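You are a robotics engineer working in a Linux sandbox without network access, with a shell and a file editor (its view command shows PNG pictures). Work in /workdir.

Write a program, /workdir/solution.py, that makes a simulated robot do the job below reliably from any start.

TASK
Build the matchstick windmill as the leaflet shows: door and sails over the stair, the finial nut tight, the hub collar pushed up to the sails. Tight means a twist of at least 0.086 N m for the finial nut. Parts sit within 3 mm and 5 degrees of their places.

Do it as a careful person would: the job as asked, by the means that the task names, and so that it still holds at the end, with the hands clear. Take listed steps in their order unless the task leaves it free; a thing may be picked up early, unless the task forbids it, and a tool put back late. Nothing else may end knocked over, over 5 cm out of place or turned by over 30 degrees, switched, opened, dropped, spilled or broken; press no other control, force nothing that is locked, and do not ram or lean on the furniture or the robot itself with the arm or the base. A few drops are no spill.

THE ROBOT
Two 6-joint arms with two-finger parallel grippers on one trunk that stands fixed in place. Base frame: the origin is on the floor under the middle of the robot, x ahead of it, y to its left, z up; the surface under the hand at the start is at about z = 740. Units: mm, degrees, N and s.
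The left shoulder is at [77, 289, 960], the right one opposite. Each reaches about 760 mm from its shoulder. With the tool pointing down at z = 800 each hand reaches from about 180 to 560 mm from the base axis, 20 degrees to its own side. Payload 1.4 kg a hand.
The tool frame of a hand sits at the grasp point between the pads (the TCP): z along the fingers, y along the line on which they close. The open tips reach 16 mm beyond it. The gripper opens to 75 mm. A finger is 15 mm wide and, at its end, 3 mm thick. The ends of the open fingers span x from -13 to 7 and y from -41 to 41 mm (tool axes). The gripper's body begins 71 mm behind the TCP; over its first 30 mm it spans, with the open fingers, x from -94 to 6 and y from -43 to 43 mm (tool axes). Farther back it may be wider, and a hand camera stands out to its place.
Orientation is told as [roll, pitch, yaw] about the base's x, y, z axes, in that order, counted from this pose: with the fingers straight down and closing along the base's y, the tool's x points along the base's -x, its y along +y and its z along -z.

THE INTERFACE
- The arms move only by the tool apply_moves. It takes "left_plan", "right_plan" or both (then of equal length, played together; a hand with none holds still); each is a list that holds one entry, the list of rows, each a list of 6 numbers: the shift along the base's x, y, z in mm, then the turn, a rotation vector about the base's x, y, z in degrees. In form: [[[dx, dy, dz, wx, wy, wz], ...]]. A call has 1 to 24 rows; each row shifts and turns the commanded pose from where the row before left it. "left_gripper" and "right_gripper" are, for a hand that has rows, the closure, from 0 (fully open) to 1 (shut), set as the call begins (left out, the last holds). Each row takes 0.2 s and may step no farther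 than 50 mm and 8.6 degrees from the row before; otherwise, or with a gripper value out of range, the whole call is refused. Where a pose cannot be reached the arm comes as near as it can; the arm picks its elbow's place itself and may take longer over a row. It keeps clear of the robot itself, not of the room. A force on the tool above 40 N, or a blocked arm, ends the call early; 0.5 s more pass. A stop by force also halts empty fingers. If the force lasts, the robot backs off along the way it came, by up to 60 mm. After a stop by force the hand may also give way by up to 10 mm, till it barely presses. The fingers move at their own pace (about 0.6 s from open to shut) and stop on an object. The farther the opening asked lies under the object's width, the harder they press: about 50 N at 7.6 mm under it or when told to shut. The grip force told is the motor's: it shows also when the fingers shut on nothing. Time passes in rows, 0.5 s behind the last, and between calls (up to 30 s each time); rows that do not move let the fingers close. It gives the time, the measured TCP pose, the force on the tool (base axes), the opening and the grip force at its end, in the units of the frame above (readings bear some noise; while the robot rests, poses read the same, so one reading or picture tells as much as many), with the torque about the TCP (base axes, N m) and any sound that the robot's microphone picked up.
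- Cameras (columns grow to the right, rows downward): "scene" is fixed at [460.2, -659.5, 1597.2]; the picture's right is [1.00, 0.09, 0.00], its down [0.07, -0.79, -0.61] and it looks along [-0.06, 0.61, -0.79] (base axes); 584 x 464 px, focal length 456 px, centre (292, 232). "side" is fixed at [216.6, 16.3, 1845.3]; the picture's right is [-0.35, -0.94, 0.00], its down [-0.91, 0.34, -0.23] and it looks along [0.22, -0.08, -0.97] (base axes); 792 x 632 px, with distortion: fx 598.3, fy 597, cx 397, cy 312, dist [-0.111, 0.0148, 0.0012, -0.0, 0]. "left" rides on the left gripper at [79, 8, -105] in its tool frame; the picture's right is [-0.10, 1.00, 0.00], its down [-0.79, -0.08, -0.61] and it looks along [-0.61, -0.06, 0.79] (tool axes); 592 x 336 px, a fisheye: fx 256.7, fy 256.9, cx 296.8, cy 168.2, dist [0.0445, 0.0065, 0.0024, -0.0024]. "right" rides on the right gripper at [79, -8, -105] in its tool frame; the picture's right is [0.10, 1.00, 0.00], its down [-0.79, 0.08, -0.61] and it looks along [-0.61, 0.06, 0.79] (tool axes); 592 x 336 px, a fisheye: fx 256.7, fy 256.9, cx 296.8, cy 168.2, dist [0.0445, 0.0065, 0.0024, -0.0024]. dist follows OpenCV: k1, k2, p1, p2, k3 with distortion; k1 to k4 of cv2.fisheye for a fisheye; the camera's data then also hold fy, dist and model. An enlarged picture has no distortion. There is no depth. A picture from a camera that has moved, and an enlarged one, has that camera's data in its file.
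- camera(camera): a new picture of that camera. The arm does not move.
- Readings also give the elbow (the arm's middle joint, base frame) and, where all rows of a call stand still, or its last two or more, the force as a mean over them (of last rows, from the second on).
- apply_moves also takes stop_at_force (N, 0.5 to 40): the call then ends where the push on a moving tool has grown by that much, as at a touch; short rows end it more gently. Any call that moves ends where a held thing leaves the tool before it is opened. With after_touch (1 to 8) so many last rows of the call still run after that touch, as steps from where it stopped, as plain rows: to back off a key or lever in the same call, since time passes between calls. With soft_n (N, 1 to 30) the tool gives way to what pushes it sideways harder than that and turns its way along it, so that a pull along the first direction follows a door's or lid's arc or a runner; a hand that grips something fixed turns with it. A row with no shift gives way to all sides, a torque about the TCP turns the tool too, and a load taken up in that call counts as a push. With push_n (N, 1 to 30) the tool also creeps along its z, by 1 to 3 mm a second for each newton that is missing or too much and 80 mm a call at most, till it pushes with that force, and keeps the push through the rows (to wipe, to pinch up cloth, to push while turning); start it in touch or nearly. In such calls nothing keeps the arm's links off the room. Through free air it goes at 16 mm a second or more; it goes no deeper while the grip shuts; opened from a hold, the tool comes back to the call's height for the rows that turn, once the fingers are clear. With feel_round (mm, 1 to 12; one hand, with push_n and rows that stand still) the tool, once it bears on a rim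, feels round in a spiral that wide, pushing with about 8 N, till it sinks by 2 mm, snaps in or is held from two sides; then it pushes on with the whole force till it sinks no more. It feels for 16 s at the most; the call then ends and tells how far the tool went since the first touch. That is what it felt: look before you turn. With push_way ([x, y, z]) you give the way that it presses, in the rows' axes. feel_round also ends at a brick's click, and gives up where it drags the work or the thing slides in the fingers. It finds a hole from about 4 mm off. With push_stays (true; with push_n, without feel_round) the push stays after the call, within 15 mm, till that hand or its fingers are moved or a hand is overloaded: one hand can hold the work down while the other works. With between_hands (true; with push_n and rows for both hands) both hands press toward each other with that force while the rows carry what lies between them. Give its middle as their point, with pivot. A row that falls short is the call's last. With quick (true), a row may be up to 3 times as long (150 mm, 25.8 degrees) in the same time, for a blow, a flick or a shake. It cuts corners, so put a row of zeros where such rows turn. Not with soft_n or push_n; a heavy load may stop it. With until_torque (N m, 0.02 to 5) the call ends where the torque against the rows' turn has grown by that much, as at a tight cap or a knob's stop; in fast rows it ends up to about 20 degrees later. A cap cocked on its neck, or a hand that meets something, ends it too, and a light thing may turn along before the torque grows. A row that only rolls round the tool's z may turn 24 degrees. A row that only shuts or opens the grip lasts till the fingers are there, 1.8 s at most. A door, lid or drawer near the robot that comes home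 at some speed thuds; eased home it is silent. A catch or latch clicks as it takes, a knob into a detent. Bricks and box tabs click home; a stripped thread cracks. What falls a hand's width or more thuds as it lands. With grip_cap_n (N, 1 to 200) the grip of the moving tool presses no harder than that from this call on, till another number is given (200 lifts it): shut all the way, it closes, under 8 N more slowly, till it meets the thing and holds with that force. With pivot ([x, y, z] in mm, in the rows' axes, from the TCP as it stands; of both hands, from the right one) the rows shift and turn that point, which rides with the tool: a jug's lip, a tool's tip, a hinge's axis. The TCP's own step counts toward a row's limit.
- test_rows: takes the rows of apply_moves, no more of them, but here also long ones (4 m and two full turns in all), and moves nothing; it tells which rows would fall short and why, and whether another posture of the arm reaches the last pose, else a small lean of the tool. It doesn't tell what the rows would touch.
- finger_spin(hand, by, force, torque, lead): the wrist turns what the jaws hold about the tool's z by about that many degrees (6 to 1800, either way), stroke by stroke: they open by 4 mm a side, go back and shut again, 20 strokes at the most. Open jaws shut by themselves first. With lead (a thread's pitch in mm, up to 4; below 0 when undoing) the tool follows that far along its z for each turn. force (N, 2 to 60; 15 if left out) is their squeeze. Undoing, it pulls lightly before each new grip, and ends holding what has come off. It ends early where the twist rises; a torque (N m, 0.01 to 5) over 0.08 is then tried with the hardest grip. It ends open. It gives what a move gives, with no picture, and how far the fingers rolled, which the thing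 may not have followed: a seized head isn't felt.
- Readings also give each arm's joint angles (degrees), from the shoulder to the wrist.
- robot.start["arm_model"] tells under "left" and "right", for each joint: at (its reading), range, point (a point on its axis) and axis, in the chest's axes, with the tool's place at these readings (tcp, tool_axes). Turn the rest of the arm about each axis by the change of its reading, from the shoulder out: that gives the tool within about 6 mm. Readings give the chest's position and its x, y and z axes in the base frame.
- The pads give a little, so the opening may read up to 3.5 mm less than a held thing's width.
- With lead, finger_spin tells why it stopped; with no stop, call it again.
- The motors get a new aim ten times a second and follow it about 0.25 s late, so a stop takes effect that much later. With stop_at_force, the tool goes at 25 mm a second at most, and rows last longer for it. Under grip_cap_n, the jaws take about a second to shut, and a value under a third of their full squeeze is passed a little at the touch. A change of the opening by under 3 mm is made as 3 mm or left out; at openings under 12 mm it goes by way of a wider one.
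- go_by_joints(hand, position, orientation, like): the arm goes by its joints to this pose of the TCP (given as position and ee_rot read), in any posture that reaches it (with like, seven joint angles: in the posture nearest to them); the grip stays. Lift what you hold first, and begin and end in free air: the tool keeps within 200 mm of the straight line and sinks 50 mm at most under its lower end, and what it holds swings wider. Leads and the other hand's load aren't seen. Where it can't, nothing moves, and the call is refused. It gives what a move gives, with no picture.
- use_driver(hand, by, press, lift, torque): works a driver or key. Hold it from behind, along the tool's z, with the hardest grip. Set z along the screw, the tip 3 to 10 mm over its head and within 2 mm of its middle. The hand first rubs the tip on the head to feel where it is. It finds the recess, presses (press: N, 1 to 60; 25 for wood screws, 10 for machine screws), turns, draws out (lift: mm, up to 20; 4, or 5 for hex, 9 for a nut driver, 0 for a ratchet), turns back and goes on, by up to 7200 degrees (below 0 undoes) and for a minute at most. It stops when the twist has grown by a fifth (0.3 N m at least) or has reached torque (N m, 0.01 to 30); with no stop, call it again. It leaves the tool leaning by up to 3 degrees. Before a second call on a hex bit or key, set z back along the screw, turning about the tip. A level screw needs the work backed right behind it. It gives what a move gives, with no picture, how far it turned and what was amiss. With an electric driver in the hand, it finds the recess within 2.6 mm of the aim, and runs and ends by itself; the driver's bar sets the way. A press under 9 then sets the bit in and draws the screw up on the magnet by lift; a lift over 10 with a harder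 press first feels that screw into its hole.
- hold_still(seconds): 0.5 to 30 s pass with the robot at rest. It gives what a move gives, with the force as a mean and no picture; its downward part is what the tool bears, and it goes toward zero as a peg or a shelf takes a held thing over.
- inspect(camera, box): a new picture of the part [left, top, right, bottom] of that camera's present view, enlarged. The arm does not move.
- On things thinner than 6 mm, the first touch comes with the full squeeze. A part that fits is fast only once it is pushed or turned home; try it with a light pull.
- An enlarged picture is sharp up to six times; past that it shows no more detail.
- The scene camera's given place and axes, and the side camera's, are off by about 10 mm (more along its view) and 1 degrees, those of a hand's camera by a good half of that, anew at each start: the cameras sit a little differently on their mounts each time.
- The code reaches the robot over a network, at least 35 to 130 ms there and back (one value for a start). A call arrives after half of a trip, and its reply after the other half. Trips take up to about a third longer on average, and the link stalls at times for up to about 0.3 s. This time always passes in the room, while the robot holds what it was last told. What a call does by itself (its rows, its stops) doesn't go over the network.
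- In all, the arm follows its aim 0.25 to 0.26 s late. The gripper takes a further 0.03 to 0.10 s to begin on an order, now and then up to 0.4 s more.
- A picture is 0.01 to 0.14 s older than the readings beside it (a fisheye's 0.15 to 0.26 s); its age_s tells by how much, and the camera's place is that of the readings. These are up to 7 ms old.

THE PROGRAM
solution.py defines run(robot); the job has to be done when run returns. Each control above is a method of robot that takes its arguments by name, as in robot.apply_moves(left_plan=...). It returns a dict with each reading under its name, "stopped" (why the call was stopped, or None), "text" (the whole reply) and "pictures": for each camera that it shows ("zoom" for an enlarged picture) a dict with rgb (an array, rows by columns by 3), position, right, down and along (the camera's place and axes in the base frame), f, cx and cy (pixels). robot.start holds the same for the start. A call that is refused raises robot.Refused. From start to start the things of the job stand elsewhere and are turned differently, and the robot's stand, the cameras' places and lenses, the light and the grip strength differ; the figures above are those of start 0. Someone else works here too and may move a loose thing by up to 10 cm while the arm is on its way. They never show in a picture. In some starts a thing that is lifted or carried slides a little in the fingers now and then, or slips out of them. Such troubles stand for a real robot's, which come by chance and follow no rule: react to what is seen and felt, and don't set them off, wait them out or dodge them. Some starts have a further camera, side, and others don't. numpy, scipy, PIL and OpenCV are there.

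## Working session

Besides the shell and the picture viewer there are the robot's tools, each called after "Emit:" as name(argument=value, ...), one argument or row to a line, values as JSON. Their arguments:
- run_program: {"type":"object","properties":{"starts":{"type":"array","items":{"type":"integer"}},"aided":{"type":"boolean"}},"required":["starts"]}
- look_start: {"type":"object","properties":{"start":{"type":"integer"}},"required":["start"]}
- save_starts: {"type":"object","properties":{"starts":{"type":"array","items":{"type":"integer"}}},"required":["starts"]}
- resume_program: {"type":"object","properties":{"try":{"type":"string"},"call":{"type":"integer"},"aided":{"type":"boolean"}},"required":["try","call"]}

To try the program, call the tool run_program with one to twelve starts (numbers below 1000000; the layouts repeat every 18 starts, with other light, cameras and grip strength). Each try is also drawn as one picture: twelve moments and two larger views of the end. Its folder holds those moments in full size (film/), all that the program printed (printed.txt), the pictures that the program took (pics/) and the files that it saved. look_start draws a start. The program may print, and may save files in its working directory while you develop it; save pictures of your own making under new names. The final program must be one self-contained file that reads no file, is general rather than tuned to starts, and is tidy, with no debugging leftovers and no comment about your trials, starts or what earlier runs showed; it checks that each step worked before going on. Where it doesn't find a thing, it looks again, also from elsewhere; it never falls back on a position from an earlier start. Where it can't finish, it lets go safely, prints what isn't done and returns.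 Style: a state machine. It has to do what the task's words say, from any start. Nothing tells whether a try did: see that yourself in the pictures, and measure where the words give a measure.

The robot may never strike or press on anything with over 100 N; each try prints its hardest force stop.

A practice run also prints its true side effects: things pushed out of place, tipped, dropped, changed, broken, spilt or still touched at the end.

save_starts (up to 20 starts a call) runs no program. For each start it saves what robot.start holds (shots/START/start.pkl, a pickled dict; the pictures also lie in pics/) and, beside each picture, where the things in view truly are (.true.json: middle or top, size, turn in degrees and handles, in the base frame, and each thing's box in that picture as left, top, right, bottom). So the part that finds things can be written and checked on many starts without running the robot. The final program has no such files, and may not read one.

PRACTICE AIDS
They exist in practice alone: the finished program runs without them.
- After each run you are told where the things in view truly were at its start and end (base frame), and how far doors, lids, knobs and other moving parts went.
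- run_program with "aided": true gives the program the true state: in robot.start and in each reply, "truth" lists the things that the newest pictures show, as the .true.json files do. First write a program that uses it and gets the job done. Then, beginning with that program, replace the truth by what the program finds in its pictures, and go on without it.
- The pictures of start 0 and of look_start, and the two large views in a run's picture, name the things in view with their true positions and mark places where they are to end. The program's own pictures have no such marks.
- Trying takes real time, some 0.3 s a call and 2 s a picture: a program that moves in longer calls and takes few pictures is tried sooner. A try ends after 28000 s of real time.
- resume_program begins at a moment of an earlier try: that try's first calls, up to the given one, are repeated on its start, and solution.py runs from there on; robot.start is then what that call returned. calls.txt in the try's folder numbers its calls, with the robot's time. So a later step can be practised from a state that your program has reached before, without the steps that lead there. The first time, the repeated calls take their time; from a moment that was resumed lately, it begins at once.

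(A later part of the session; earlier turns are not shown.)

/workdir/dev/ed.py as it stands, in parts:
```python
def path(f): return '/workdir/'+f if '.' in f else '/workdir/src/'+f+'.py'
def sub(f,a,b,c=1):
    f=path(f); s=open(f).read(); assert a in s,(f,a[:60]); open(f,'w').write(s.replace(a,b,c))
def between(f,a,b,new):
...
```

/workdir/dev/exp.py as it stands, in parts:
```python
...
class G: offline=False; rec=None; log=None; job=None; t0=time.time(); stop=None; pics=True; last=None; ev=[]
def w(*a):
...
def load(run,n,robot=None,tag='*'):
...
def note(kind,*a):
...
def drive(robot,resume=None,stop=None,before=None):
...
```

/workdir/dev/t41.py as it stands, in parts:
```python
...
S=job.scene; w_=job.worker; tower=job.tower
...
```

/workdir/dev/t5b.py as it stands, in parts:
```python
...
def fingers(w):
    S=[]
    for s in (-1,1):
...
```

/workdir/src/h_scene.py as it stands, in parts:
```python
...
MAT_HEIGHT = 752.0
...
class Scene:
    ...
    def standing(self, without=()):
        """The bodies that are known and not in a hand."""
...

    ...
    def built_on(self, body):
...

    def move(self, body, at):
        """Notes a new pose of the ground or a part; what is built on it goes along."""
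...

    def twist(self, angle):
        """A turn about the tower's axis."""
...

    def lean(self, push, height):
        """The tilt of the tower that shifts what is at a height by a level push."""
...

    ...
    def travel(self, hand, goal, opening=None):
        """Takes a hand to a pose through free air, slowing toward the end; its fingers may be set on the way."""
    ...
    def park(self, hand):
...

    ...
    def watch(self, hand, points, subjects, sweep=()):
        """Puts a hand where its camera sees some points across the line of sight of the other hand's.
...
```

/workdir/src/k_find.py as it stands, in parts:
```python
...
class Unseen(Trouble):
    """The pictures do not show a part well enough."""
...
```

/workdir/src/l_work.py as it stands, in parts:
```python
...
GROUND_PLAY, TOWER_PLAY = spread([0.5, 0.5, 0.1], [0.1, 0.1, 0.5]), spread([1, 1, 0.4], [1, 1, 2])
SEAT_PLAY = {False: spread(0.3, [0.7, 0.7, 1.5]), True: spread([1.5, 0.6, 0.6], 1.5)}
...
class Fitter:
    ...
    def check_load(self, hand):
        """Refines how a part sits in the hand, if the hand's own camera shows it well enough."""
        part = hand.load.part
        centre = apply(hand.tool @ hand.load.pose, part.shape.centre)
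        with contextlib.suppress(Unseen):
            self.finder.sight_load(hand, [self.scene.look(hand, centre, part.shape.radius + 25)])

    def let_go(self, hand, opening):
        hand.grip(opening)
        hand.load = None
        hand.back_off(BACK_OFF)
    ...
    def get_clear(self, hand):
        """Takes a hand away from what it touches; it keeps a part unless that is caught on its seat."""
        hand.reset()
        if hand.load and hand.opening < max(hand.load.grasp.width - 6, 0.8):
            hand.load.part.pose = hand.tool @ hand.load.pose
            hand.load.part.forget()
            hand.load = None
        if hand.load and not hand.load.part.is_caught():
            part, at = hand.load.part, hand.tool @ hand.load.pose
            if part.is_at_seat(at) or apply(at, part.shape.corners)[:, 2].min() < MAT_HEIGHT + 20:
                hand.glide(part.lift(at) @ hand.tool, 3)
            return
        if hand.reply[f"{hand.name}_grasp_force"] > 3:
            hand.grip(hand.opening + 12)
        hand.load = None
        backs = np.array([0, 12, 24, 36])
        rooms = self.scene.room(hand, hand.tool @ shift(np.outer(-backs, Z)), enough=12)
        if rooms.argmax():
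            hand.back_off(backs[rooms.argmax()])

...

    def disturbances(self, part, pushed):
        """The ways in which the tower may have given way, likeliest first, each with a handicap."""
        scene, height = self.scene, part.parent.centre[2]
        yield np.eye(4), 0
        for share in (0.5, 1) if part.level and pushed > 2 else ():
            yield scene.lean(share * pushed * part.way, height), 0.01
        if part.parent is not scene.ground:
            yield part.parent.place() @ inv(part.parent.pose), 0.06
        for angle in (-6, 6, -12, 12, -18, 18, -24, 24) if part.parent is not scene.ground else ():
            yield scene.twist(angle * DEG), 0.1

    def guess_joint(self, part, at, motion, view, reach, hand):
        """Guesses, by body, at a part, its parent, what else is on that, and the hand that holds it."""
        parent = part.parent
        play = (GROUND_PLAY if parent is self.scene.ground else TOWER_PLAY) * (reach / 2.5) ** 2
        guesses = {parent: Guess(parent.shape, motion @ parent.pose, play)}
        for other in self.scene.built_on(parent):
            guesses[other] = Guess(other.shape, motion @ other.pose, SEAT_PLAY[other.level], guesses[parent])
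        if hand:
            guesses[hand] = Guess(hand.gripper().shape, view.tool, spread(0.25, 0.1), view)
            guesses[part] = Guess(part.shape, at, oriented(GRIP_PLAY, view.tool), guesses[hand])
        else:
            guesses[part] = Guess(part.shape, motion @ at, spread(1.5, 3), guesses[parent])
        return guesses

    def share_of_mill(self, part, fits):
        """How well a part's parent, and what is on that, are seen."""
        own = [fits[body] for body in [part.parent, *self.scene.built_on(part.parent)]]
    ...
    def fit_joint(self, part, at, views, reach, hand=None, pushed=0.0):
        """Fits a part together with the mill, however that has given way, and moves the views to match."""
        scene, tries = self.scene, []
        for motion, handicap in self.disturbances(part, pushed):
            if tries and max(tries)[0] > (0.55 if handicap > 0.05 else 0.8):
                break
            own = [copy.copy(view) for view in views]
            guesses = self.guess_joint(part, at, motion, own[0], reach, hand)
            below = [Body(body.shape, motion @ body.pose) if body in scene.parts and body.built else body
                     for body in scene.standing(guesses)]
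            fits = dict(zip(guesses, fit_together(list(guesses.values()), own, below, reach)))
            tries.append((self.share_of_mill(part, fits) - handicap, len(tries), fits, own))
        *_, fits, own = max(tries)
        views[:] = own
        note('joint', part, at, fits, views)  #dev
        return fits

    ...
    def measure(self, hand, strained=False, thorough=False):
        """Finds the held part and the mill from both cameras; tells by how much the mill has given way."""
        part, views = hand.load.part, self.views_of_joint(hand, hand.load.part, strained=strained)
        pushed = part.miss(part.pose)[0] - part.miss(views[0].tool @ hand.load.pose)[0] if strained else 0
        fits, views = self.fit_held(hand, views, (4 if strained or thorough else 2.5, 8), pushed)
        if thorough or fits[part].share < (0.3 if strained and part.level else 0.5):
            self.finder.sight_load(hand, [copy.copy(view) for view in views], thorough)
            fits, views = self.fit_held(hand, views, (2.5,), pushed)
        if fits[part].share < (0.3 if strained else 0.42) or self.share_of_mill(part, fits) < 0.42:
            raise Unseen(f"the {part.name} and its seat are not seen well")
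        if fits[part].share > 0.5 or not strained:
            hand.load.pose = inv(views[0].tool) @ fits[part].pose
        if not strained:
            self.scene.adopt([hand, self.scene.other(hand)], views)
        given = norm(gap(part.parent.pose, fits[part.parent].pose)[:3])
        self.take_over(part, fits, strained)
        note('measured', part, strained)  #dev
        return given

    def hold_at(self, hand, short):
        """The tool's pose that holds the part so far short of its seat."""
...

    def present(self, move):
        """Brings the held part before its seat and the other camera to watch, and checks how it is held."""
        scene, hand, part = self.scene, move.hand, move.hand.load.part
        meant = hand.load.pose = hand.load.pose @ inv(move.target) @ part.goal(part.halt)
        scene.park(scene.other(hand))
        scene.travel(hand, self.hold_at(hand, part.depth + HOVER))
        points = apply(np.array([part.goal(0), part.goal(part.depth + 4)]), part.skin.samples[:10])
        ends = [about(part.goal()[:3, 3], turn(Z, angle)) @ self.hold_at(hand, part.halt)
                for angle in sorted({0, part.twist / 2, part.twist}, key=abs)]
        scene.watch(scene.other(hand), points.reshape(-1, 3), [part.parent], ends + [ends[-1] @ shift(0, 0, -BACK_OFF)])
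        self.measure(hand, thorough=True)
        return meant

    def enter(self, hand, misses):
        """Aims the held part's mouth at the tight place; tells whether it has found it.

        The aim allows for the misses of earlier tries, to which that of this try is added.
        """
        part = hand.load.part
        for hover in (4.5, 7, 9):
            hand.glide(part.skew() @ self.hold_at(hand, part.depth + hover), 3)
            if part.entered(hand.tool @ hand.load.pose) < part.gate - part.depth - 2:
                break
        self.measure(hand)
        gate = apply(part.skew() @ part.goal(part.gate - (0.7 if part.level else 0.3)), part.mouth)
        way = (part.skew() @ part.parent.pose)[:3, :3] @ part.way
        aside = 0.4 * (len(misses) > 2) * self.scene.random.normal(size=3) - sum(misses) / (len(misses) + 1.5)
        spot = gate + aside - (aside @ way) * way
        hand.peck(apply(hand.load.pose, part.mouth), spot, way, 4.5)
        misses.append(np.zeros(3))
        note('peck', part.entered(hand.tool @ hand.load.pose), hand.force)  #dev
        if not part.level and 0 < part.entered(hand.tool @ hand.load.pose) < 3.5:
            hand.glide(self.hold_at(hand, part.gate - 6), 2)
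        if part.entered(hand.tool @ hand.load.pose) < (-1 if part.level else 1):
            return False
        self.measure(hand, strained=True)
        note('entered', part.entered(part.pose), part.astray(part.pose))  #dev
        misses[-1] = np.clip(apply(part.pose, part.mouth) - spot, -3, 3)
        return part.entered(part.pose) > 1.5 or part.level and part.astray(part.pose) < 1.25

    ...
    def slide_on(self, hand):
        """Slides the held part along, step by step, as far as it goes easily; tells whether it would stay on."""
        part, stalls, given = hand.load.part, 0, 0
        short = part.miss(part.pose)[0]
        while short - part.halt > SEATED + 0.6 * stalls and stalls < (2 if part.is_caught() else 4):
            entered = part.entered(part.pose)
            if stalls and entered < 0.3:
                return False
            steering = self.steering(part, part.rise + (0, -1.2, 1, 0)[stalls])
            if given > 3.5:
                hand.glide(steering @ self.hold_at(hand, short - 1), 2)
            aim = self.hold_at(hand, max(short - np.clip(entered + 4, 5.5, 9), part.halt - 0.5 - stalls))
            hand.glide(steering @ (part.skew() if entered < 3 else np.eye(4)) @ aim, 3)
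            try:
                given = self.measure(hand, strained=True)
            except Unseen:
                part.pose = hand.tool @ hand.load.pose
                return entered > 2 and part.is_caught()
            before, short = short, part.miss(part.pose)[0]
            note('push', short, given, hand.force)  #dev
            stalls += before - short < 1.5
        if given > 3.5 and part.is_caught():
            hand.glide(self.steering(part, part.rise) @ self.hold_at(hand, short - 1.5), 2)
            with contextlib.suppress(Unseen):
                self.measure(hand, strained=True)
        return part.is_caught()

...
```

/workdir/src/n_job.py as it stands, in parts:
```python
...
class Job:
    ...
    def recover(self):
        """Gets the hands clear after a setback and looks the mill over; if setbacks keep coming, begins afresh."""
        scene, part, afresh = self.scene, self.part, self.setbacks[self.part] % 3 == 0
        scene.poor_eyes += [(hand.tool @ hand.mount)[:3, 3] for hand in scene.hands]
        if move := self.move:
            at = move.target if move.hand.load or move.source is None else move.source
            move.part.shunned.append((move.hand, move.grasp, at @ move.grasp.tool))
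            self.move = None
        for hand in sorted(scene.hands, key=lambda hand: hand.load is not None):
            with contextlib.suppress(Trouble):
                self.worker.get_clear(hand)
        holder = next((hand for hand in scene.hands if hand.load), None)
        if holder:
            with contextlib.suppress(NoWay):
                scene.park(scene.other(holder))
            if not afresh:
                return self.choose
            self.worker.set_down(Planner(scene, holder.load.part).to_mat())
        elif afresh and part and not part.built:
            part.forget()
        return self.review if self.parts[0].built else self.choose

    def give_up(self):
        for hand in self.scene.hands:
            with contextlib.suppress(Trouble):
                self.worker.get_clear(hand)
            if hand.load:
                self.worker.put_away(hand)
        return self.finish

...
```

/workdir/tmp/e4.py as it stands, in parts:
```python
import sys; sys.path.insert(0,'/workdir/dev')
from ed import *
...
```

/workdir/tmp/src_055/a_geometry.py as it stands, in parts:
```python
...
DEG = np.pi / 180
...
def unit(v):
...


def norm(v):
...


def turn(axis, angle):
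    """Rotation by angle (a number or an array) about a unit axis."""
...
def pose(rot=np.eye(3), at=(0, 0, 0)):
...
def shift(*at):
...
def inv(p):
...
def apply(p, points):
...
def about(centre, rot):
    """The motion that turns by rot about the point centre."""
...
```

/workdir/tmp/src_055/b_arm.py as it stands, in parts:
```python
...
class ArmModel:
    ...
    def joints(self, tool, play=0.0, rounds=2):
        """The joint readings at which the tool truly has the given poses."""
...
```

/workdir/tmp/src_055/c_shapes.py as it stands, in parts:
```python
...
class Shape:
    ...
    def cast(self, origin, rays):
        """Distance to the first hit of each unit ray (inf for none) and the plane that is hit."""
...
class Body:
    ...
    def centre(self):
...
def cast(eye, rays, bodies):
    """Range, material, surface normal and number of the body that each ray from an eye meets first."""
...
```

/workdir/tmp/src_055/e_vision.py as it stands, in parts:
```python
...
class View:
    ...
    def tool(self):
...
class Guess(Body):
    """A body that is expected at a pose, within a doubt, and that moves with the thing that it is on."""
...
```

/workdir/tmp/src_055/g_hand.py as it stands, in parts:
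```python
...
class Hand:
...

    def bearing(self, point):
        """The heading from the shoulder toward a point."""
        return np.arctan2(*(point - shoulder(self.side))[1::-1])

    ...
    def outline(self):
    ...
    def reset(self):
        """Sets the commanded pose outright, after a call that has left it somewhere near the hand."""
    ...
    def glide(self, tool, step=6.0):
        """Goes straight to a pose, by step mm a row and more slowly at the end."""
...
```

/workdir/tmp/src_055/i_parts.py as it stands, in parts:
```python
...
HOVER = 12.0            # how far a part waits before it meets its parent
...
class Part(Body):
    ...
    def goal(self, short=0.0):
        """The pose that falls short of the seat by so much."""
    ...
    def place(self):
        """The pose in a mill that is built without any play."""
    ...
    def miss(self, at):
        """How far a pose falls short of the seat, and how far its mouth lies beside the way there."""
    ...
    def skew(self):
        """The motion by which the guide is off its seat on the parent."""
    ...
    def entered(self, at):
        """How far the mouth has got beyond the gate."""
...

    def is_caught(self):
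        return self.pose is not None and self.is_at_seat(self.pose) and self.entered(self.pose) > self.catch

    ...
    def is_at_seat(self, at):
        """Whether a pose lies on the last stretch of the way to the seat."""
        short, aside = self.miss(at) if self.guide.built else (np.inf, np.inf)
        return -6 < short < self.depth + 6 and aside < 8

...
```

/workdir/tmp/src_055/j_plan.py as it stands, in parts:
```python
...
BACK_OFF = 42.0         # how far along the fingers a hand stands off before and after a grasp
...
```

View /workdir/tmp/a.png

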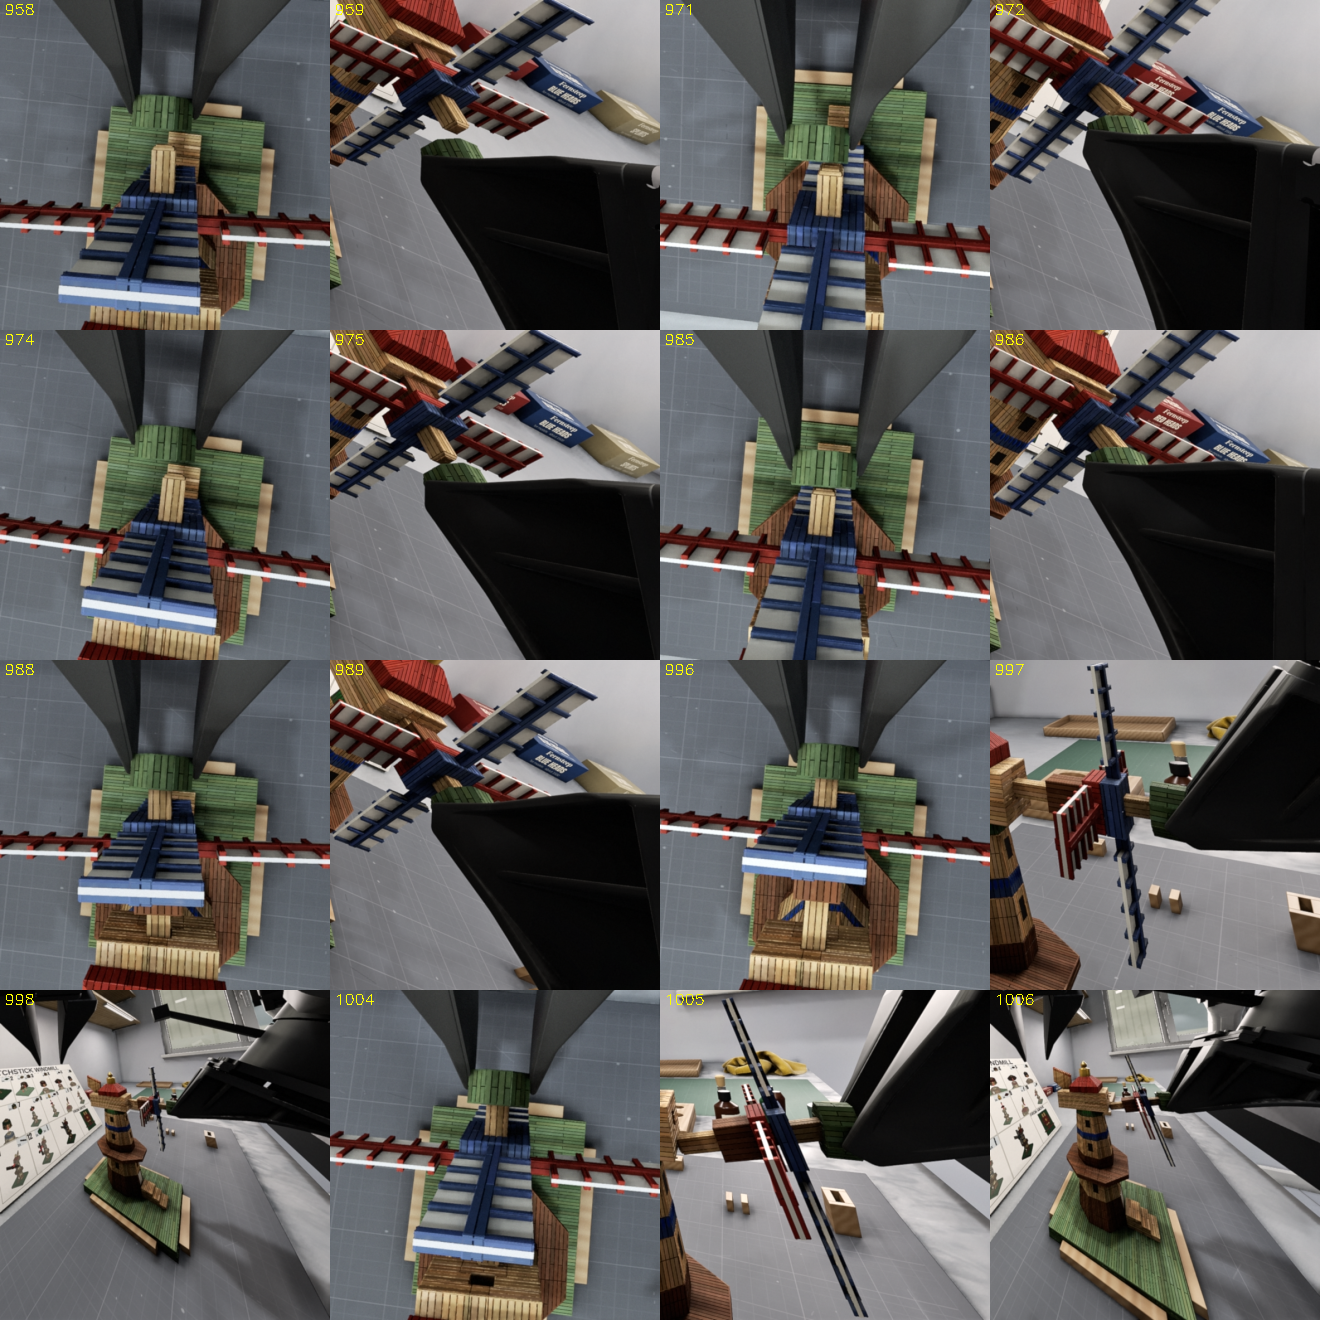

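```bash
cd /workdir; export OMP_NUM_THREADS=1 OPENBLAS_NUM_THREADS=1; cp -r src tmp/src_057; cat > tmp/e5.py <<'EOF'
import sys; sys.path.insert(0,'/workdir/dev')
from ed import *
sub('i_parts','''    def is_caught(self):''','''    def is_on_guide(self):
        """Whether the mouth has met a guide that is loose in its own seat."""
        return self.guide is not self.parent and self.is_at_seat(self.pose) and self.entered(self.pose) > -1

    def sticks(self):
        """Whether the part clings to its guide and has drawn that out."""
        return self.is_on_guide() and self.guide.miss(self.guide.pose)[0] > 3

    def is_caught(self):''')
sub('i_parts','''short, aside = self.miss(at) if self.guide.built else''','''short, aside = self.miss(inv(self.skew()) @ at) if self.guide.built else''')
between('l_work','''    def disturbances(self''','''        if hand:
            guesses[hand]''','''    def disturbances(self, part, pushed):
        """The ways in which the mill may have given way, likeliest first.

        Each is a motion of the tower, how far the part's guide has slid along with the part, and a handicap.
        """
        scene, height = self.scene, part.parent.centre[2]
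        yield np.eye(4), 0, 0
        for share in (0.6, 1) if abs(pushed) > 2 and part.is_on_guide() else ():
            slid = min(share * pushed, part.guide.miss(part.guide.pose)[0])
            if abs(slid) > 2:
                yield np.eye(4), slid, 0.01
        for share in (0.5, 1) if part.level and pushed > 2 else ():
            yield scene.lean(share * pushed * part.way, height), 0, 0.01
        if part.parent is not scene.ground:
            yield part.parent.place() @ inv(part.parent.pose), 0, 0.06
        for angle in (-6, 6, -12, 12, -18, 18, -24, 24) if part.parent is not scene.ground else ():
            yield scene.twist(angle * DEG), 0, 0.1

    def guess_joint(self, part, at, motion, slid, view, reach, hand):
        """Guesses, by body, at a part, its parent, what else is on that, and the hand that holds it."""
        parent = part.parent
        play = (GROUND_PLAY if parent is self.scene.ground else TOWER_PLAY) * (reach / 2.5) ** 2
        guesses = {parent: Guess(parent.shape, motion @ parent.pose, play)}
        for other in self.scene.built_on(parent):
            along = shift(slid * other.level * parent.pose[:3, :3] @ part.way)
            guesses[other] = Guess(other.shape, motion @ along @ other.pose, SEAT_PLAY[other.level], guesses[parent])
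''')
sub('l_work','for motion, handicap in self.disturbances','for motion, slid, handicap in self.disturbances')
sub('l_work','self.guess_joint(part, at, motion, own[0]','self.guess_joint(part, at, motion, slid, own[0]')
sub('l_work','''        pushed = part.miss(part.pose)[0] - part.miss(views[0].tool @ hand.load.pose)[0] if strained else 0
''','''        pushed = part.miss(part.pose)[0] - part.miss(views[0].tool @ hand.load.pose)[0]
        pushed = pushed if strained else min(pushed, 0)
''')
between('l_work','''        part = hand.load.part
        for hover in (4.5, 7, 9):''','''        gate = apply(''','''        part = hand.load.part
        if not part.sticks():
            self.hover(hand)
            self.measure(hand)
        if part.sticks():
            note('sticks', part.entered(part.pose), part.guide.miss(part.guide.pose)[0])  #dev
            return True
''')
sub('l_work','''    def enter(self, hand, misses):''','''    def hover(self, hand):
        """Holds the part just clear of its guide."""
        part = hand.load.part
        for clear in (4.5, 7, 9):
            hand.glide(part.skew() @ self.hold_at(hand, part.depth + clear), 3)
            if part.entered(hand.tool @ hand.load.pose) < part.gate - part.depth - 2:
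                break

    def enter(self, hand, misses):''')
sub('l_work','''            aim = self.hold_at(hand, max(short - np.clip(entered + 4, 5.5, 9), part.halt - 0.5 - stalls))
            hand.glide(steering @ (part.skew() if entered < 3 else np.eye(4)) @ aim, 3)
''','''            skew, onward = (part.skew(), part.gate - entered) if entered < 3 else (np.eye(4), short)
            aim = self.hold_at(hand, max(onward - np.clip(entered + 4, 5.5, 9), part.halt - 0.5 - stalls))
            hand.glide(steering @ skew @ aim, 3)
''')
sub('l_work','''            if part.is_at_seat(at) or apply(at, part.shape.corners)[:, 2].min() < MAT_HEIGHT + 20:
''','''            if part.is_on_guide():
                if part.entered(at) > -1 and not part.sticks():
                    self.hover(hand)
            elif part.is_at_seat(at) or apply(at, part.shape.corners)[:, 2].min() < MAT_HEIGHT + 20:
''')
sub('l_work','''        scene.travel(hand, self.hold_at(hand, part.depth + HOVER))
        points = apply(np.array([part.goal(0), part.goal(part.depth + 4)]), part.skin.samples[:10])
''','''        if not part.is_on_guide():
            scene.travel(hand, self.hold_at(hand, part.depth + HOVER))
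        points = apply(np.array([part.goal(), hand.tool @ hand.load.pose]), part.skin.samples[:14])
''')
EOF
python3 tmp/e5.py; grep -n "def sight_load" -A42 src/k_find.py
```

```text
397:    def sight_load(self, hand, views, thorough=False):
398-        """Finds how a part sits in a hand, also after it has slid or turned between the pads."""
399-        part, tool = hand.load.part, views[0].tool
400-        evidence, others = [self.evidence(view, part) for view in views], self.scene.bodies([part])
401-        doubt = oriented(spread([2.5, 0.5, 2.5], [1.2, 5, 1.2]), tool)
402-
403-        def sight(at, slack=1):
404-            return Sighting(part, at, carried(doubt * slack, at[:3, 3] - tool[:3, 3]), evidence, others, 3)
405-
406-        def departure(poses):
407-            return norm(gaps(poses @ inv(hand.load.pose), tool[None]) * [1, 1, 1, 30, 30, 30]) / 4
408-
409-        found = [sight(tool @ hand.load.pose)]
410-        if found[0].share < 0.6 or not found[0].good:
411-            slides = np.stack(np.meshgrid(range(-15, 16, 3), 0, range(-15, 22, 3)), -1).reshape(-1, 3)
412-            poses = (tool @ pose(turn(Y, np.arange(-48, 49, 6) * DEG)[:, None], slides)
413-                     @ hand.load.pose).reshape(-1, 4, 4)
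414-            scores = sum(e.weigh(part.skin, poses)[0] for e in evidence) / 100 - departure(poses)
415-            for _ in range(4):
416-                best = poses[scores.argmax()]
417-                found.append(sight(best, 4))
418-                scores[norm(gaps(poses, best[None]) * [1, 1, 1, 30, 30, 30]) < 7] = -np.inf
419-        best = max(found, key=lambda s: s.merit - departure(s.pose[None])[0])
420-        if thorough:
421-            rival = max([sight(best.pose @ turned) for turned in part.lookalikes] + [best], key=lambda s: s.merit)
422-            best = rival if rival.merit > best.merit + 2 else best
423-        note('load', part, best, tool @ hand.load.pose, len(found))  #dev
424-        if not best.sharp and (best.share < 0.35 or best.colour < 0):
425-            raise Unseen(f"the {part.name} is not seen in the hand")
426-        hand.load.pose = inv(tool) @ best.pose
```

```bash
cd /workdir; export OMP_NUM_THREADS=1 OPENBLAS_NUM_THREADS=1; cat > tmp/e6.py <<'EOF'
import sys; sys.path.insert(0,'/workdir/dev')
from ed import *
sub('l_work','''            if part.is_on_guide():
                if part.entered(at) > -1 and not part.sticks():
                    self.hover(hand)
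            elif part.is_at_seat(at) or''','''            if part.is_at_seat(at) or''')
sub('l_work','''        if hand.load and hand.opening < max(hand.load.grasp.width - 6, 0.8):''','''        if hand.load and not hand.holds():''')
sub('g_hand','''    def bearing(self, point):''','''    def holds(self):
        """Whether the load is still between the fingers."""
        return self.load is not None and self.opening > max(self.load.grasp.width - 6, 0.8)

    def bearing(self, point):''')
between('l_work','''    def present(self, move):''','''    def hover(self, hand):''','''    def watch_joint(self, hand):
        """Brings the other camera to watch a held part and its seat, and checks how the part is held."""
        scene, part = self.scene, hand.load.part
        points = apply(np.array([part.goal(), hand.tool @ hand.load.pose]), part.skin.samples[:14])
        ends = [about(part.goal()[:3, 3], turn(Z, angle)) @ self.hold_at(hand, part.halt)
                for angle in sorted({0, part.twist / 2, part.twist}, key=abs)]
        scene.watch(scene.other(hand), points.reshape(-1, 3), [part.parent], ends + [ends[-1] @ shift(0, 0, -BACK_OFF)])
        self.measure(hand, thorough=True)

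    def present(self, move):
        """Brings the held part before its seat; gives the pose in the hand that it was meant to have."""
        hand, part = move.hand, move.hand.load.part
        meant = hand.load.pose = hand.load.pose @ inv(move.target) @ part.goal(part.halt)
        self.scene.park(self.scene.other(hand))
        self.scene.travel(hand, self.hold_at(hand, part.depth + HOVER))
        self.watch_joint(hand)
        return meant

''')
sub('n_job','''            move.part.shunned.append((move.hand, move.grasp, at @ move.grasp.tool))
            self.move = None
''','''            move.part.shunned.append((move.hand, move.grasp, at @ move.grasp.tool))
            if move.hand.holds() and part.is_on_guide() and not part.is_caught() and not afresh:
                return self.look_again
            self.move = None
''')
sub('n_job','''    def give_up(self):''','''    def look_again(self):
        """Makes sure that a held part has come off its guide before it is taken away, or it would pull that out."""
        hand = self.move.hand
        hand.reset()
        if not self.part.sticks():
            self.worker.hover(hand)
        self.worker.watch_joint(hand)
        if self.part.sticks():
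            return self.join
        self.worker.get_clear(hand)
        return self.plan

    def give_up(self):''')
EOF
python3 tmp/e6.py; cat > dev/t62.py <<'EOF'
from exp import *
import h_scene
run,n=sys.argv[1],int(sys.argv[2])
job,st=load(run,n,tag=sys.argv[3]); S=job.scene; m=job.move; hand=m.hand; part=hand.load.part; W=job.worker; o=S.other(hand)
W.measure=lambda *a,**k: None
def travel(h,tool,opening=None):
    eye=(tool@h.mount)[:3,3]; c=apply(hand.tool@hand.load.pose,part.shape.centre); P=apply(hand.tool@hand.load.pose,part.skin.samples)
    d=cast(eye,unit(P-eye),S.standing([part])+hand.outline())[0]
    print('sight',unit(c-eye).round(2).tolist(),'dist %.0f'%norm(c-eye),'hidden %.2f'%np.mean(d<norm(P-eye)-1),'q',h.model.joints(tool)/DEG); S.poor_eyes.append(eye)
S.travel=travel
print('own sight',unit(part.centre-(hand.tool@hand.mount)[:3,3]).round(2))
for i in range(4): W.watch_joint(hand)
EOF
cd dev; python3 t62.py 056_start75 989 recover;  python3 t62.py 056_start75 829 recover; python3 t62.py 056_start75 1028 join
```

```text
own sight [-0.1 -0.8 -0.6]
sight [0.12, -0.95, -0.28] dist 229 hidden 0.59 q [-21.8 -17.2 129.7  29.2  38.3 -45.7]
sight [0.09, -0.98, -0.15] dist 290 hidden 0.56 q [-31.7  27.6  92.6  72.2  45.3 -48.7]
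sight [0.99, -0.1, 0.03] dist 347 hidden 0.26 q [131.8  -1.9 136.5  68.4 144.9  87.8]
sight [0.57, -0.81, -0.15] dist 223 hidden 0.88 q [-35.3  -7.5 136.6  37.5  45.3 -12.2]
own sight [ 0.5 -0.7 -0.5]
sight [0.11, -0.95, -0.3] dist 237 hidden 0.25 q [-23.  -17.  128.4  29.4  38.8 -44.8]
sight [-0.19, -0.82, -0.55] dist 304 hidden 0.01 q [-20.1  -7.9 101.5  61.1  32.5 -91.8]
sight [0.14, -0.95, -0.29] dist 366 hidden 0.28 q [-48.1   2.1  99.7  73.2  29.3 -85.7]
sight [0.58, -0.75, -0.31] dist 284 hidden 0.47 q [-44.6 -48.6 139.4  43.5  44.6 -35.8]
own sight [ 1.  -0.1 -0.1]
sight [-0.35, 0.87, -0.36] dist 292 hidden 0.30 q [ 36.4  -0.4 120.9  16.9  43.6 -91.7]
sight [0.31, 0.92, -0.24] dist 283 hidden 0.55 q [ 41.4  -5.8 125.6   7.1  59.1  14.9]
sight [-0.34, 0.74, -0.58] dist 363 hidden 0.32 q [  34.9    5.8   86.5   61.5   52.6 -103.4]
sight [0.55, 0.8, -0.24] dist 350 hidden 0.46 q [ 55.3 -31.3 139.8  13.5  83.6  31.2]
```

```bash
cd /workdir; grep -n "== join hub\|== present hub" runs/055_start79/log.txt runs/055_start81/log.txt | cut -c1-100; cat > solution.py <<'EOF'
import sys; sys.path.insert(0,'/workdir/dev')
from exp import *
def before(job):
    real=job.worker.enter; denied=[]
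    def enter(hand,misses):
        ok=real(hand,misses); p=hand.load.part
        if ok and not denied and p.entered(p.pose)>1.0:
            denied.append(1); w('DENIED'); return False
        return ok
    job.worker.enter=enter
def run(robot):
    drive(robot,resume=('056_start75',986),before=before,stop=lambda j,n: n=='recover' and len(G.ev)>5)
EOF
```

```text
runs/055_start79/log.txt:614:842 == present hub collar 2546s
runs/055_start79/log.txt:619:849 == join hub collar 2565s
runs/055_start81/log.txt:609:861 == present hub collar 2679s
runs/055_start81/log.txt:614:867 == join hub collar 2695s
```

Emit:
resume_program(
  try="056_start75",
  call=986,
)

```text
start 75: the program ran to its end; ended at 2090 s after 78 calls; force stops 0; side effects: none; picture: runs/058_start75/film.png
truly, at the start (base frame, mm): door tier middle [480.0, 299.0, 772.0], turned 127.0 degrees; wide tier middle [256.0, 157.0, 772.0], turned 103.0 degrees; mill gallery middle [472.0, 484.0, 766.0], turned 152.0 degrees; medium tier middle [203.0, 431.0, 767.0], turned 104.0 degrees; narrow tier middle [278.0, 563.0, 772.0], turned -3.0 degrees; door stair middle [377.0, 392.0, 758.0], turned -152.0 degrees; mill head middle [343.0, -298.0, 760.0], turned -98.0 degrees; mill roof middle [452.0, -254.0, 759.0], turned 63.0 degrees; tail vane middle [443.0, -185.0, 778.0], turned -90.0 degrees; wind shaft middle [300.0, 40.0, 760.0], turned -90.0 degrees; sail arm middle [565.0, -173.0, 743.0], turned -101.0 degrees; sail arm middle [274.0, -95.0, 818.0], turned -165.0 degrees; hub collar middle [274.0, -190.0, 763.0], turned -90.0 degrees; finial nut middle [520.0, 175.0, 761.0], turned 123.0 degrees; mill ground middle [389.0, 180.0, 763.0], turned -90.0 degrees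; windmill kit board middle [374.0, 180.0, 759.0], turned -90.0 degrees
truly, at the end (base frame, mm): door tier middle [399.0, 180.0, 784.0], turned -88.0 degrees; wide tier middle [399.0, 180.0, 814.0], turned 92.0 degrees; mill gallery middle [399.0, 180.0, 838.0], turned -89.0 degrees; medium tier middle [400.0, 180.0, 862.0], turned -90.0 degrees; narrow tier middle [400.0, 180.0, 892.0], turned -90.0 degrees; door stair middle [351.0, 181.0, 770.0], turned -90.0 degrees; mill head middle [408.0, 181.0, 931.0], turned -91.0 degrees; mill roof middle [400.0, 180.0, 939.0], turned 88.0 degrees; tail vane middle [442.0, 180.0, 941.0], turned -91.0 degrees; wind shaft middle [357.0, 181.0, 916.0], turned -91.0 degrees; sail arm middle [351.0, 181.0, 915.0], turned -91.0 degrees; sail arm middle [344.0, 181.0, 915.0], turned -1.0 degrees; hub collar middle [334.0, 181.0, 914.0], turned 89.0 degrees; finial nut middle [400.0, 181.0, 962.0], turned 124.0 degrees; rubbing cork middle [219.0, -382.0, 771.0], turned -90.0 degrees; burnisher middle [289.0, -382.0, 779.0], turned -90.0 degrees
the windmill is built
calls 1064 2918s
```

```bash
cd /workdir; cut -c1-230 runs/058_start75/log.txt
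```

```text
986 == plan hub collar 2643s
986  plan R cost 12.9 w 22 open None 38 lean 32 q [  72.   52.   53.   67.  118. -108.]
986 == present hub collar 2643s
992  joint own [-0.1 -0.3 0.1|0.1 0.3 0.2] 0.91 par [0.0 0.2 -0.1|0.1 -0.2 0.3] 0.96 hand [0.2 -0.2 0.1|0.0 0.0 -0.0] 0.70 1.0 0.0 0.0 0.7 0.7 0.6
992  load [-0.3 -0.3 -0.1|-0.1 -0.0 -0.0] s0.96 c1.3 n1 cam 0.81/468 0.75/347
992  joint own [0.1 -0.3 0.0|0.1 0.2 0.2] 0.94 par [0.1 0.2 -0.1|0.0 -0.2 0.3] 0.97 hand [0.2 -0.2 0.1|0.0 0.0 -0.0] 0.70 1.0 0.0 0.0 0.7 0.7 0.6
992   rel [-12.6 -0.3 4.0|0.3 1.6 0.8]
992 == join hub collar 2669s
995  joint own [0.2 -0.2 -0.2|0.1 -0.2 -0.1] 0.83 par [0.0 0.1 0.1|0.0 -0.0 -0.0] 0.94 hand [0.2 -0.1 0.0|0.0 0.0 -0.0] 0.72 1.0 0.0 0.0 0.8 0.7 0.6
995   rel [-4.7 1.8 0.7|0.7 0.0 -0.3]
1003  peck 4.7 [ 0.  -0.2  0.2]
1005  joint own [-0.1 -0.2 -0.1|0.0 0.4 -0.0] 0.93 par [-0.2 0.3 0.0|0.4 0.1 1.0] 0.95 hand [0.2 0.1 -0.6|0.0 -0.1 -0.1] 0.78 1.0 0.0 0.0 0.8 0.7 0.5
1005   rel* [4.5 -0.2 -0.6|1.1 0.9 -3.4]
1005  entered 4.5 0.6
1005 DENIED
1008  joint own [-0.0 -0.2 0.1|-0.1 0.4 0.1] 0.85 par [-1.1 0.7 0.1|0.4 0.5 0.2] 0.76 hand [0.1 -0.0 -0.1|-0.1 0.0 0.0] 0.74 1.0 0.0 0.0 0.8 0.7 0.6
1008   rel [-3.5 0.5 -8.6|-0.4 0.4 -0.4]
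1014  peck 3.5 [0.1 2.7 0.7]
1016  joint own [0.3 -0.1 0.2|0.0 0.1 -0.1] 0.91 par [3.5 -0.1 0.1|-0.7 1.7 -3.3] 0.98 hand [-0.4 -0.5 -0.5|-0.1 -0.0 0.2] 0.72 1.0 0.0 0.0 0.8 0.7 0.6
1016   rel* [-0.6 -5.7 -2.4|-0.3 -5.2 3.1]
1016  entered -0.6 6.1
1019  joint own [-0.3 -0.1 0.5|0.0 0.0 0.1] 0.72 par [1.1 0.3 -0.1|-0.2 -0.4 -2.3] 0.98 hand [0.1 -0.0 0.1|0.0 0.0 -0.0] 0.76 1.0 0.0 0.0 0.8 0.8 0.6
1019   rel [-6.0 -7.1 -8.2|-1.2 1.0 2.3]
1023  peck 3.0 [-0.4 -0.3 -0.4]
1025  joint own [0.4 -0.1 -0.4|0.0 0.3 -0.0] 0.93 par [-0.4 0.1 -0.1|0.0 0.4 0.6] 0.96 hand [-0.1 0.1 1.0|0.1 0.1 -0.0] 0.74 1.0 0.0 0.0 0.8 0.7 0.6
1025   rel* [3.2 0.2 -0.1|1.0 -2.2 1.2]
1025  entered 3.2 0.2
1028  joint own [-0.2 -0.4 -0.1|0.0 0.2 -0.1] 0.87 par [-1.6 0.6 -0.4|0.2 2.0 0.7] 0.81 hand [-0.3 0.5 0.6|0.5 0.0 0.1] 0.73 1.0 0.0 0.0 0.8 0.7 0.6
1028   rel* [10.9 0.6 0.4|0.6 -1.3 0.9]
1028  push 5.4 1.7 [-1.9 -7.9 -1.7]
1031  joint own [0.3 -0.1 0.2|0.0 -0.0 -0.2] 0.86 par [-0.7 0.7 -0.2|0.2 1.2 0.4] 0.91 hand [-0.7 -0.2 -0.6|-0.1 0.3 0.1] 0.78 1.0 0.0 0.0 0.7 0.7 0.6
1031   rel* [12.0 0.4 0.6|0.2 -0.7 0.5]
1031  push 4.3 1.0 [-0.1  4.   0.6]
1031 == let_go hub collar 2820s
1035  joint own [-1.2 0.5 -2.0|0.3 -1.3 0.2] 0.61 par [0.2 0.5 0.2|-0.0 -0.9 -0.0] 0.88 1.0 0.0 0.0 0.6 0.7 0.2
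1035  joint own [0.1 0.2 -0.1|0.3 -0.4 -0.2] 0.59 par [-0.0 -0.0 0.0|0.0 0.0 -0.1] 0.87 1.0 0.0 0.0 0.7 0.7 0.2
1035  seat 5.7 aside 1.1 abs [-3.8 2.3 -3.0|0.6 -2.1 -0.6]
1035 == nudge hub collar 2839s
1043  joint own [0.5 1.0 -1.2|-0.6 -1.1 -1.2] 0.95 par [0.4 0.5 -0.0|0.1 0.1 -0.5] 0.91 0.9 0.0 0.0 0.9 0.7 0.4
1043  seat 5.6 aside 1.2 abs [-3.4 2.5 -3.4|-0.6 -2.7 -2.0]
1050  joint own [-0.5 -0.8 -1.2|0.3 -1.5 0.7] 0.87 par [0.3 0.1 0.1|0.1 -0.1 0.3] 0.90 1.0 0.0 0.0 0.9 0.8 0.6
1050  seat 0.8 aside 1.2 abs [1.8 1.6 -3.1|0.4 -3.0 -0.5]
1051 == accept hub collar 2885s
1051 == inspect hub collar 2885s
1057  mill sta 0.5/1.5(0.7) doo 0.4/2.0(0.9) wid 0.6/2.1(0.9) gal 1.0/0.5(0.8) med 1.0/0.4(1.0) nar 1.0/1.0(1.0) hea 1.3/0.9(0.9) roo 1.9/2.0(0.9) fin 0.9/5.5(0.9) tai 0.6/1.9(0.5) win 2.5/2.4(0.8) red 2.8/2.1(0.7) blu 3.3/2.6(0.7
1057  yaws [ 2.   1.9  0.5 -0.4 -0.3 -0.8] [[ 0.4  0.4 -0.   1.1  1.2  1.3  1.1]]
1062  joint own [0.3 -0.7 -2.3|0.8 -2.5 0.1] 0.81 par [0.3 -0.3 0.1|-0.1 -0.1 -0.0] 0.92 1.0 0.6 0.0 0.9 0.7 0.7
1062  seat -0.1 aside 2.1 abs [1.5 1.0 -2.9|1.1 -2.7 -0.7]
1062 == finish hub collar 2912s
```

```bash
cd /workdir; cat > solution.py <<'EOF'
import sys; sys.path.insert(0,'/workdir/dev')
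from exp import *
def before(job):
    W=job.worker; real=W.enter; denied=[]; hov=W.hover
    def short_hover(hand):
        W.hover=hov; hand.glide(shift(-9*X)@hand.tool,3)
    def enter(hand,misses):
        ok=real(hand,misses); p=hand.load.part
        if ok and not denied and p.entered(p.pose)>1.0:
            denied.append(1); hand.glide(W.hold_at(hand,p.gate-8),3); W.measure(hand,strained=True); w('DENIED'); W.hover=short_hover; return False
        return ok
    W.enter=enter
def run(robot):
    drive(robot,resume=('056_start75',986),before=before,stop=lambda j,n: n=='inspect' or n=='recover' and len(G.ev)>5)
EOF
```

```text
(no output)
```

Emit:
resume_program(
  try="056_start75",
  call=986,
)

```text
start 75: the program ran to its end; ended at 2028 s after 51 calls; force stops 0; side effects: none; picture: runs/059_start75/film.png
truly, at the start (base frame, mm): door tier middle [480.0, 299.0, 772.0], turned 127.0 degrees; wide tier middle [256.0, 157.0, 772.0], turned 103.0 degrees; mill gallery middle [472.0, 484.0, 766.0], turned 152.0 degrees; medium tier middle [203.0, 431.0, 767.0], turned 104.0 degrees; narrow tier middle [278.0, 563.0, 772.0], turned -3.0 degrees; door stair middle [377.0, 392.0, 758.0], turned -152.0 degrees; mill head middle [343.0, -298.0, 760.0], turned -98.0 degrees; mill roof middle [452.0, -254.0, 759.0], turned 63.0 degrees; tail vane middle [443.0, -185.0, 778.0], turned -90.0 degrees; wind shaft middle [300.0, 40.0, 760.0], turned -90.0 degrees; sail arm middle [565.0, -173.0, 743.0], turned -101.0 degrees; sail arm middle [274.0, -95.0, 818.0], turned -165.0 degrees; hub collar middle [274.0, -190.0, 763.0], turned -90.0 degrees; finial nut middle [520.0, 175.0, 761.0], turned 123.0 degrees; mill ground middle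 [389.0, 180.0, 763.0], turned -90.0 degrees; windmill kit board middle [374.0, 180.0, 759.0], turned -90.0 degrees
truly, at the end (base frame, mm): door tier middle [399.0, 180.0, 784.0], turned -88.0 degrees; wide tier middle [399.0, 180.0, 814.0], turned 92.0 degrees; mill gallery middle [399.0, 180.0, 838.0], turned -88.0 degrees; medium tier middle [400.0, 180.0, 862.0], turned -89.0 degrees; narrow tier middle [400.0, 179.0, 892.0], turned -89.0 degrees; door stair middle [351.0, 181.0, 770.0], turned -90.0 degrees; mill head middle [408.0, 179.0, 931.0], turned -89.0 degrees; mill roof middle [400.0, 179.0, 939.0], turned 90.0 degrees; tail vane middle [442.0, 180.0, 941.0], turned -89.0 degrees; wind shaft middle [357.0, 179.0, 916.0], turned -90.0 degrees; sail arm middle [350.0, 179.0, 915.0], turned -90.0 degrees; sail arm middle [343.0, 179.0, 915.0], turned 2.0 degrees; hub collar middle [334.0, 179.0, 914.0], turned 90.0 degrees; finial nut middle [400.0, 179.0, 962.0], turned 126.0 degrees; mill ground middle [389.0, 180.0, 763.0], turned -90.0 degrees; windmill kit board middle [374.0, 180.0, 759.0], turned -90.0 degrees
stopped at inspect hub collar
calls 1037 201s
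```

```bash
cd /workdir; cut -c1-230 runs/059_start75/log.txt
```

```text
986 == plan hub collar 7s
986  plan R cost 12.9 w 22 open None 38 lean 32 q [  72.   52.   53.   67.  118. -108.]
986 == present hub collar 7s
992  joint own [-0.3 -0.5 0.3|0.0 0.3 0.1] 0.90 par [0.0 0.2 -0.1|0.1 -0.1 0.3] 0.95 hand [0.0 -0.4 0.0|0.0 -0.0 -0.0] 0.69 1.0 0.0 0.0 0.8 0.7 0.5
992  load [-0.4 -0.4 0.2|-0.1 0.0 -0.0] s0.93 c1.2 n1 cam 0.81/455 0.74/334
992  joint own [0.1 -0.5 0.1|0.0 0.2 0.1] 0.89 par [0.1 0.2 -0.1|0.1 -0.1 0.3] 0.95 hand [0.0 -0.4 0.0|0.0 -0.0 -0.0] 0.70 1.0 0.0 0.0 0.8 0.7 0.5
992   rel [-12.1 -1.1 3.9|0.3 1.9 0.7]
992 == join hub collar 33s
995  joint own [0.4 -0.1 -0.3|0.0 -0.2 -0.1] 0.90 par [0.1 0.1 0.0|0.0 -0.0 0.0] 0.94 hand [0.3 -0.1 0.1|0.0 0.0 -0.0] 0.73 1.0 0.0 0.0 0.8 0.7 0.6
995   rel [-5.2 1.0 0.7|0.2 0.2 -0.3]
997  peck 5.6 [-0.7 -0.6  0.5]
999  joint own [0.2 -0.1 -0.3|0.1 0.0 -0.2] 0.95 par [-0.0 0.1 0.0|0.3 0.1 0.7] 0.97 hand [-0.1 0.1 -0.1|0.1 -0.0 -0.0] 0.78 1.0 0.0 0.0 0.8 0.7 0.6
999   rel* [5.3 -0.2 -0.4|1.1 0.4 -2.9]
999  entered 5.3 0.4
1002  joint own [-0.0 -0.1 -0.1|0.0 0.6 -0.0] 0.93 par [-0.6 -0.1 -0.3|0.1 1.2 -0.6] 0.87 hand [-0.7 0.7 -0.7|0.1 -0.1 -0.2] 0.78 1.0 0.0 0.0 0.6 0.7 0.6
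1002   rel* [7.9 0.6 0.7|0.3 0.6 1.3]
1002 DENIED
1005  joint own [0.1 -0.1 0.1|0.0 0.4 -0.1] 0.91 par [0.3 -0.2 0.2|-0.1 -0.9 -0.7] 0.77 hand [0.2 -0.0 0.0|0.0 0.0 -0.1] 0.85 1.0 0.0 0.0 0.8 0.8 0.6
1005   rel [5.3 0.4 -0.5|0.5 3.2 1.9]
1005  sticks 5.3 6.0
1008  joint own [0.4 -0.2 0.3|0.0 0.1 -0.1] 0.90 par [-0.5 -0.0 -0.2|0.2 1.3 0.1] 0.87 hand [-0.2 -0.4 0.6|0.0 -0.0 0.0] 0.79 1.0 0.0 0.0 0.8 0.8 0.6
1008   rel* [10.6 0.3 0.2|0.1 0.4 0.8]
1008  push 7.4 0.6 [-2.3 -6.8 -1.2]
1011  joint own [0.7 -0.2 0.3|0.1 -0.7 -0.2] 0.85 par [-0.5 0.0 -0.3|0.1 1.4 0.4] 0.84 hand [-0.7 -0.5 0.2|0.2 -0.1 -0.2] 0.73 1.0 0.0 0.0 0.6 0.7 0.6
1011   rel* [13.7 0.6 1.2|0.3 -1.0 0.0]
1011  push 4.0 0.5 [-1.  -2.5 -0.8]
1011 == let_go hub collar 115s
1015  joint own [0.2 0.6 -1.1|1.5 -0.4 -0.2] 0.64 par [0.1 -0.0 0.1|0.2 -0.0 0.3] 0.86 1.0 0.0 0.0 0.7 0.7 0.3
1015  seat 3.8 aside 1.5 abs [-1.8 -1.2 -3.2|1.3 -2.0 0.4]
1015 == nudge hub collar 142s
1023  joint own [0.1 1.7 -1.2|0.0 -1.0 -1.8] 0.88 par [0.0 0.4 -0.0|0.1 0.2 -0.4] 0.95 1.0 0.0 0.0 0.7 0.7 0.6
1023  seat 3.9 aside 1.5 abs [-1.8 -0.5 -3.3|-0.0 -2.6 -0.8]
1030  joint own [-0.6 0.2 -1.2|-0.1 -0.9 -0.6] 0.86 par [0.2 0.3 0.0|-0.0 0.2 0.2] 0.96 1.0 0.0 0.0 0.8 0.8 0.6
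1030  seat 0.9 aside 1.4 abs [1.5 -1.2 -3.0|-0.0 -2.3 -0.1]
1036  joint own [-0.9 0.3 -1.4|-0.2 -0.5 -1.1] 0.86 par [-0.2 0.0 -0.1|-0.0 0.2 -0.2] 0.97 1.0 0.0 0.0 0.8 0.8 0.6
1036  seat 0.8 aside 1.5 abs [1.5 -1.0 -2.9|-0.2 -1.7 -0.4]
1037 == accept hub collar 201s
1037 == inspect hub collar 201s
```

```bash
cd /workdir; cat > solution.py <<'EOF'
import sys; sys.path.insert(0,'/workdir/dev')
from exp import *
def before(job):
    W=job.worker; real=W.enter; denied=[]
    def enter(hand,misses):
        ok=real(hand,misses); p=hand.load.part
        if ok and not denied and p.entered(p.pose)>1.0:
            denied.append(1); hand.glide(W.hold_at(hand,p.gate-7),3); W.measure(hand,strained=True); p.pose=shift(-(p.entered(p.pose)-3)*X)@p.pose; w('DENIED'); raise Unseen('test')
        return ok
    W.enter=enter
def run(robot):
    drive(robot,resume=('056_start75',986),before=before,stop=lambda j,n: n=='inspect' or n=='recover' and len(G.ev)>5)
EOF
```

```text
(no output)
```

Emit:
resume_program(
  try="056_start75",
  call=986,
)

```text
start 75: the program ran to its end; ended at 2081 s after 80 calls; force stops 0; side effects: none; picture: runs/060_start75/film.png
truly, at the start (base frame, mm): door tier middle [480.0, 299.0, 772.0], turned 127.0 degrees; wide tier middle [256.0, 157.0, 772.0], turned 103.0 degrees; mill gallery middle [472.0, 484.0, 766.0], turned 152.0 degrees; medium tier middle [203.0, 431.0, 767.0], turned 104.0 degrees; narrow tier middle [278.0, 563.0, 772.0], turned -3.0 degrees; door stair middle [377.0, 392.0, 758.0], turned -152.0 degrees; mill head middle [343.0, -298.0, 760.0], turned -98.0 degrees; mill roof middle [452.0, -254.0, 759.0], turned 63.0 degrees; tail vane middle [443.0, -185.0, 778.0], turned -90.0 degrees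; wind shaft middle [300.0, 40.0, 760.0], turned -90.0 degrees; sail arm middle [565.0, -173.0, 743.0], turned -101.0 degrees; sail arm middle [274.0, -95.0, 818.0], turned -165.0 degrees; hub collar middle [274.0, -190.0, 763.0], turned -90.0 degrees; finial nut middle [520.0, 175.0, 761.0], turned 123.0 degrees; mill ground middle [389.0, 180.0, 763.0], turned -90.0 degrees; windmill kit board middle [374.0, 180.0, 759.0], turned -90.0 degrees
truly, at the end (base frame, mm): door tier middle [399.0, 180.0, 784.0], turned -88.0 degrees; wide tier middle [399.0, 180.0, 814.0], turned 92.0 degrees; mill gallery middle [400.0, 180.0, 838.0], turned -87.0 degrees; medium tier middle [400.0, 179.0, 862.0], turned -88.0 degrees; narrow tier middle [400.0, 179.0, 892.0], turned -88.0 degrees; door stair middle [351.0, 181.0, 770.0], turned -90.0 degrees; mill head middle [408.0, 180.0, 931.0], turned -88.0 degrees; mill roof middle [400.0, 179.0, 939.0], turned 91.0 degrees; tail vane middle [443.0, 181.0, 941.0], turned -88.0 degrees; wind shaft middle [357.0, 179.0, 916.0], turned -89.0 degrees; sail arm middle [351.0, 179.0, 915.0], turned -90.0 degrees; sail arm middle [344.0, 179.0, 915.0], turned 1.0 degrees; hub collar middle [334.0, 178.0, 914.0], turned 90.0 degrees; finial nut middle [401.0, 180.0, 962.0], turned 126.0 degrees; mill ground middle [389.0, 180.0, 763.0], turned -90.0 degrees; windmill kit board middle [374.0, 180.0, 759.0], turned -90.0 degrees
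setback: test
stopped at inspect hub collar
calls 1066 288s
```

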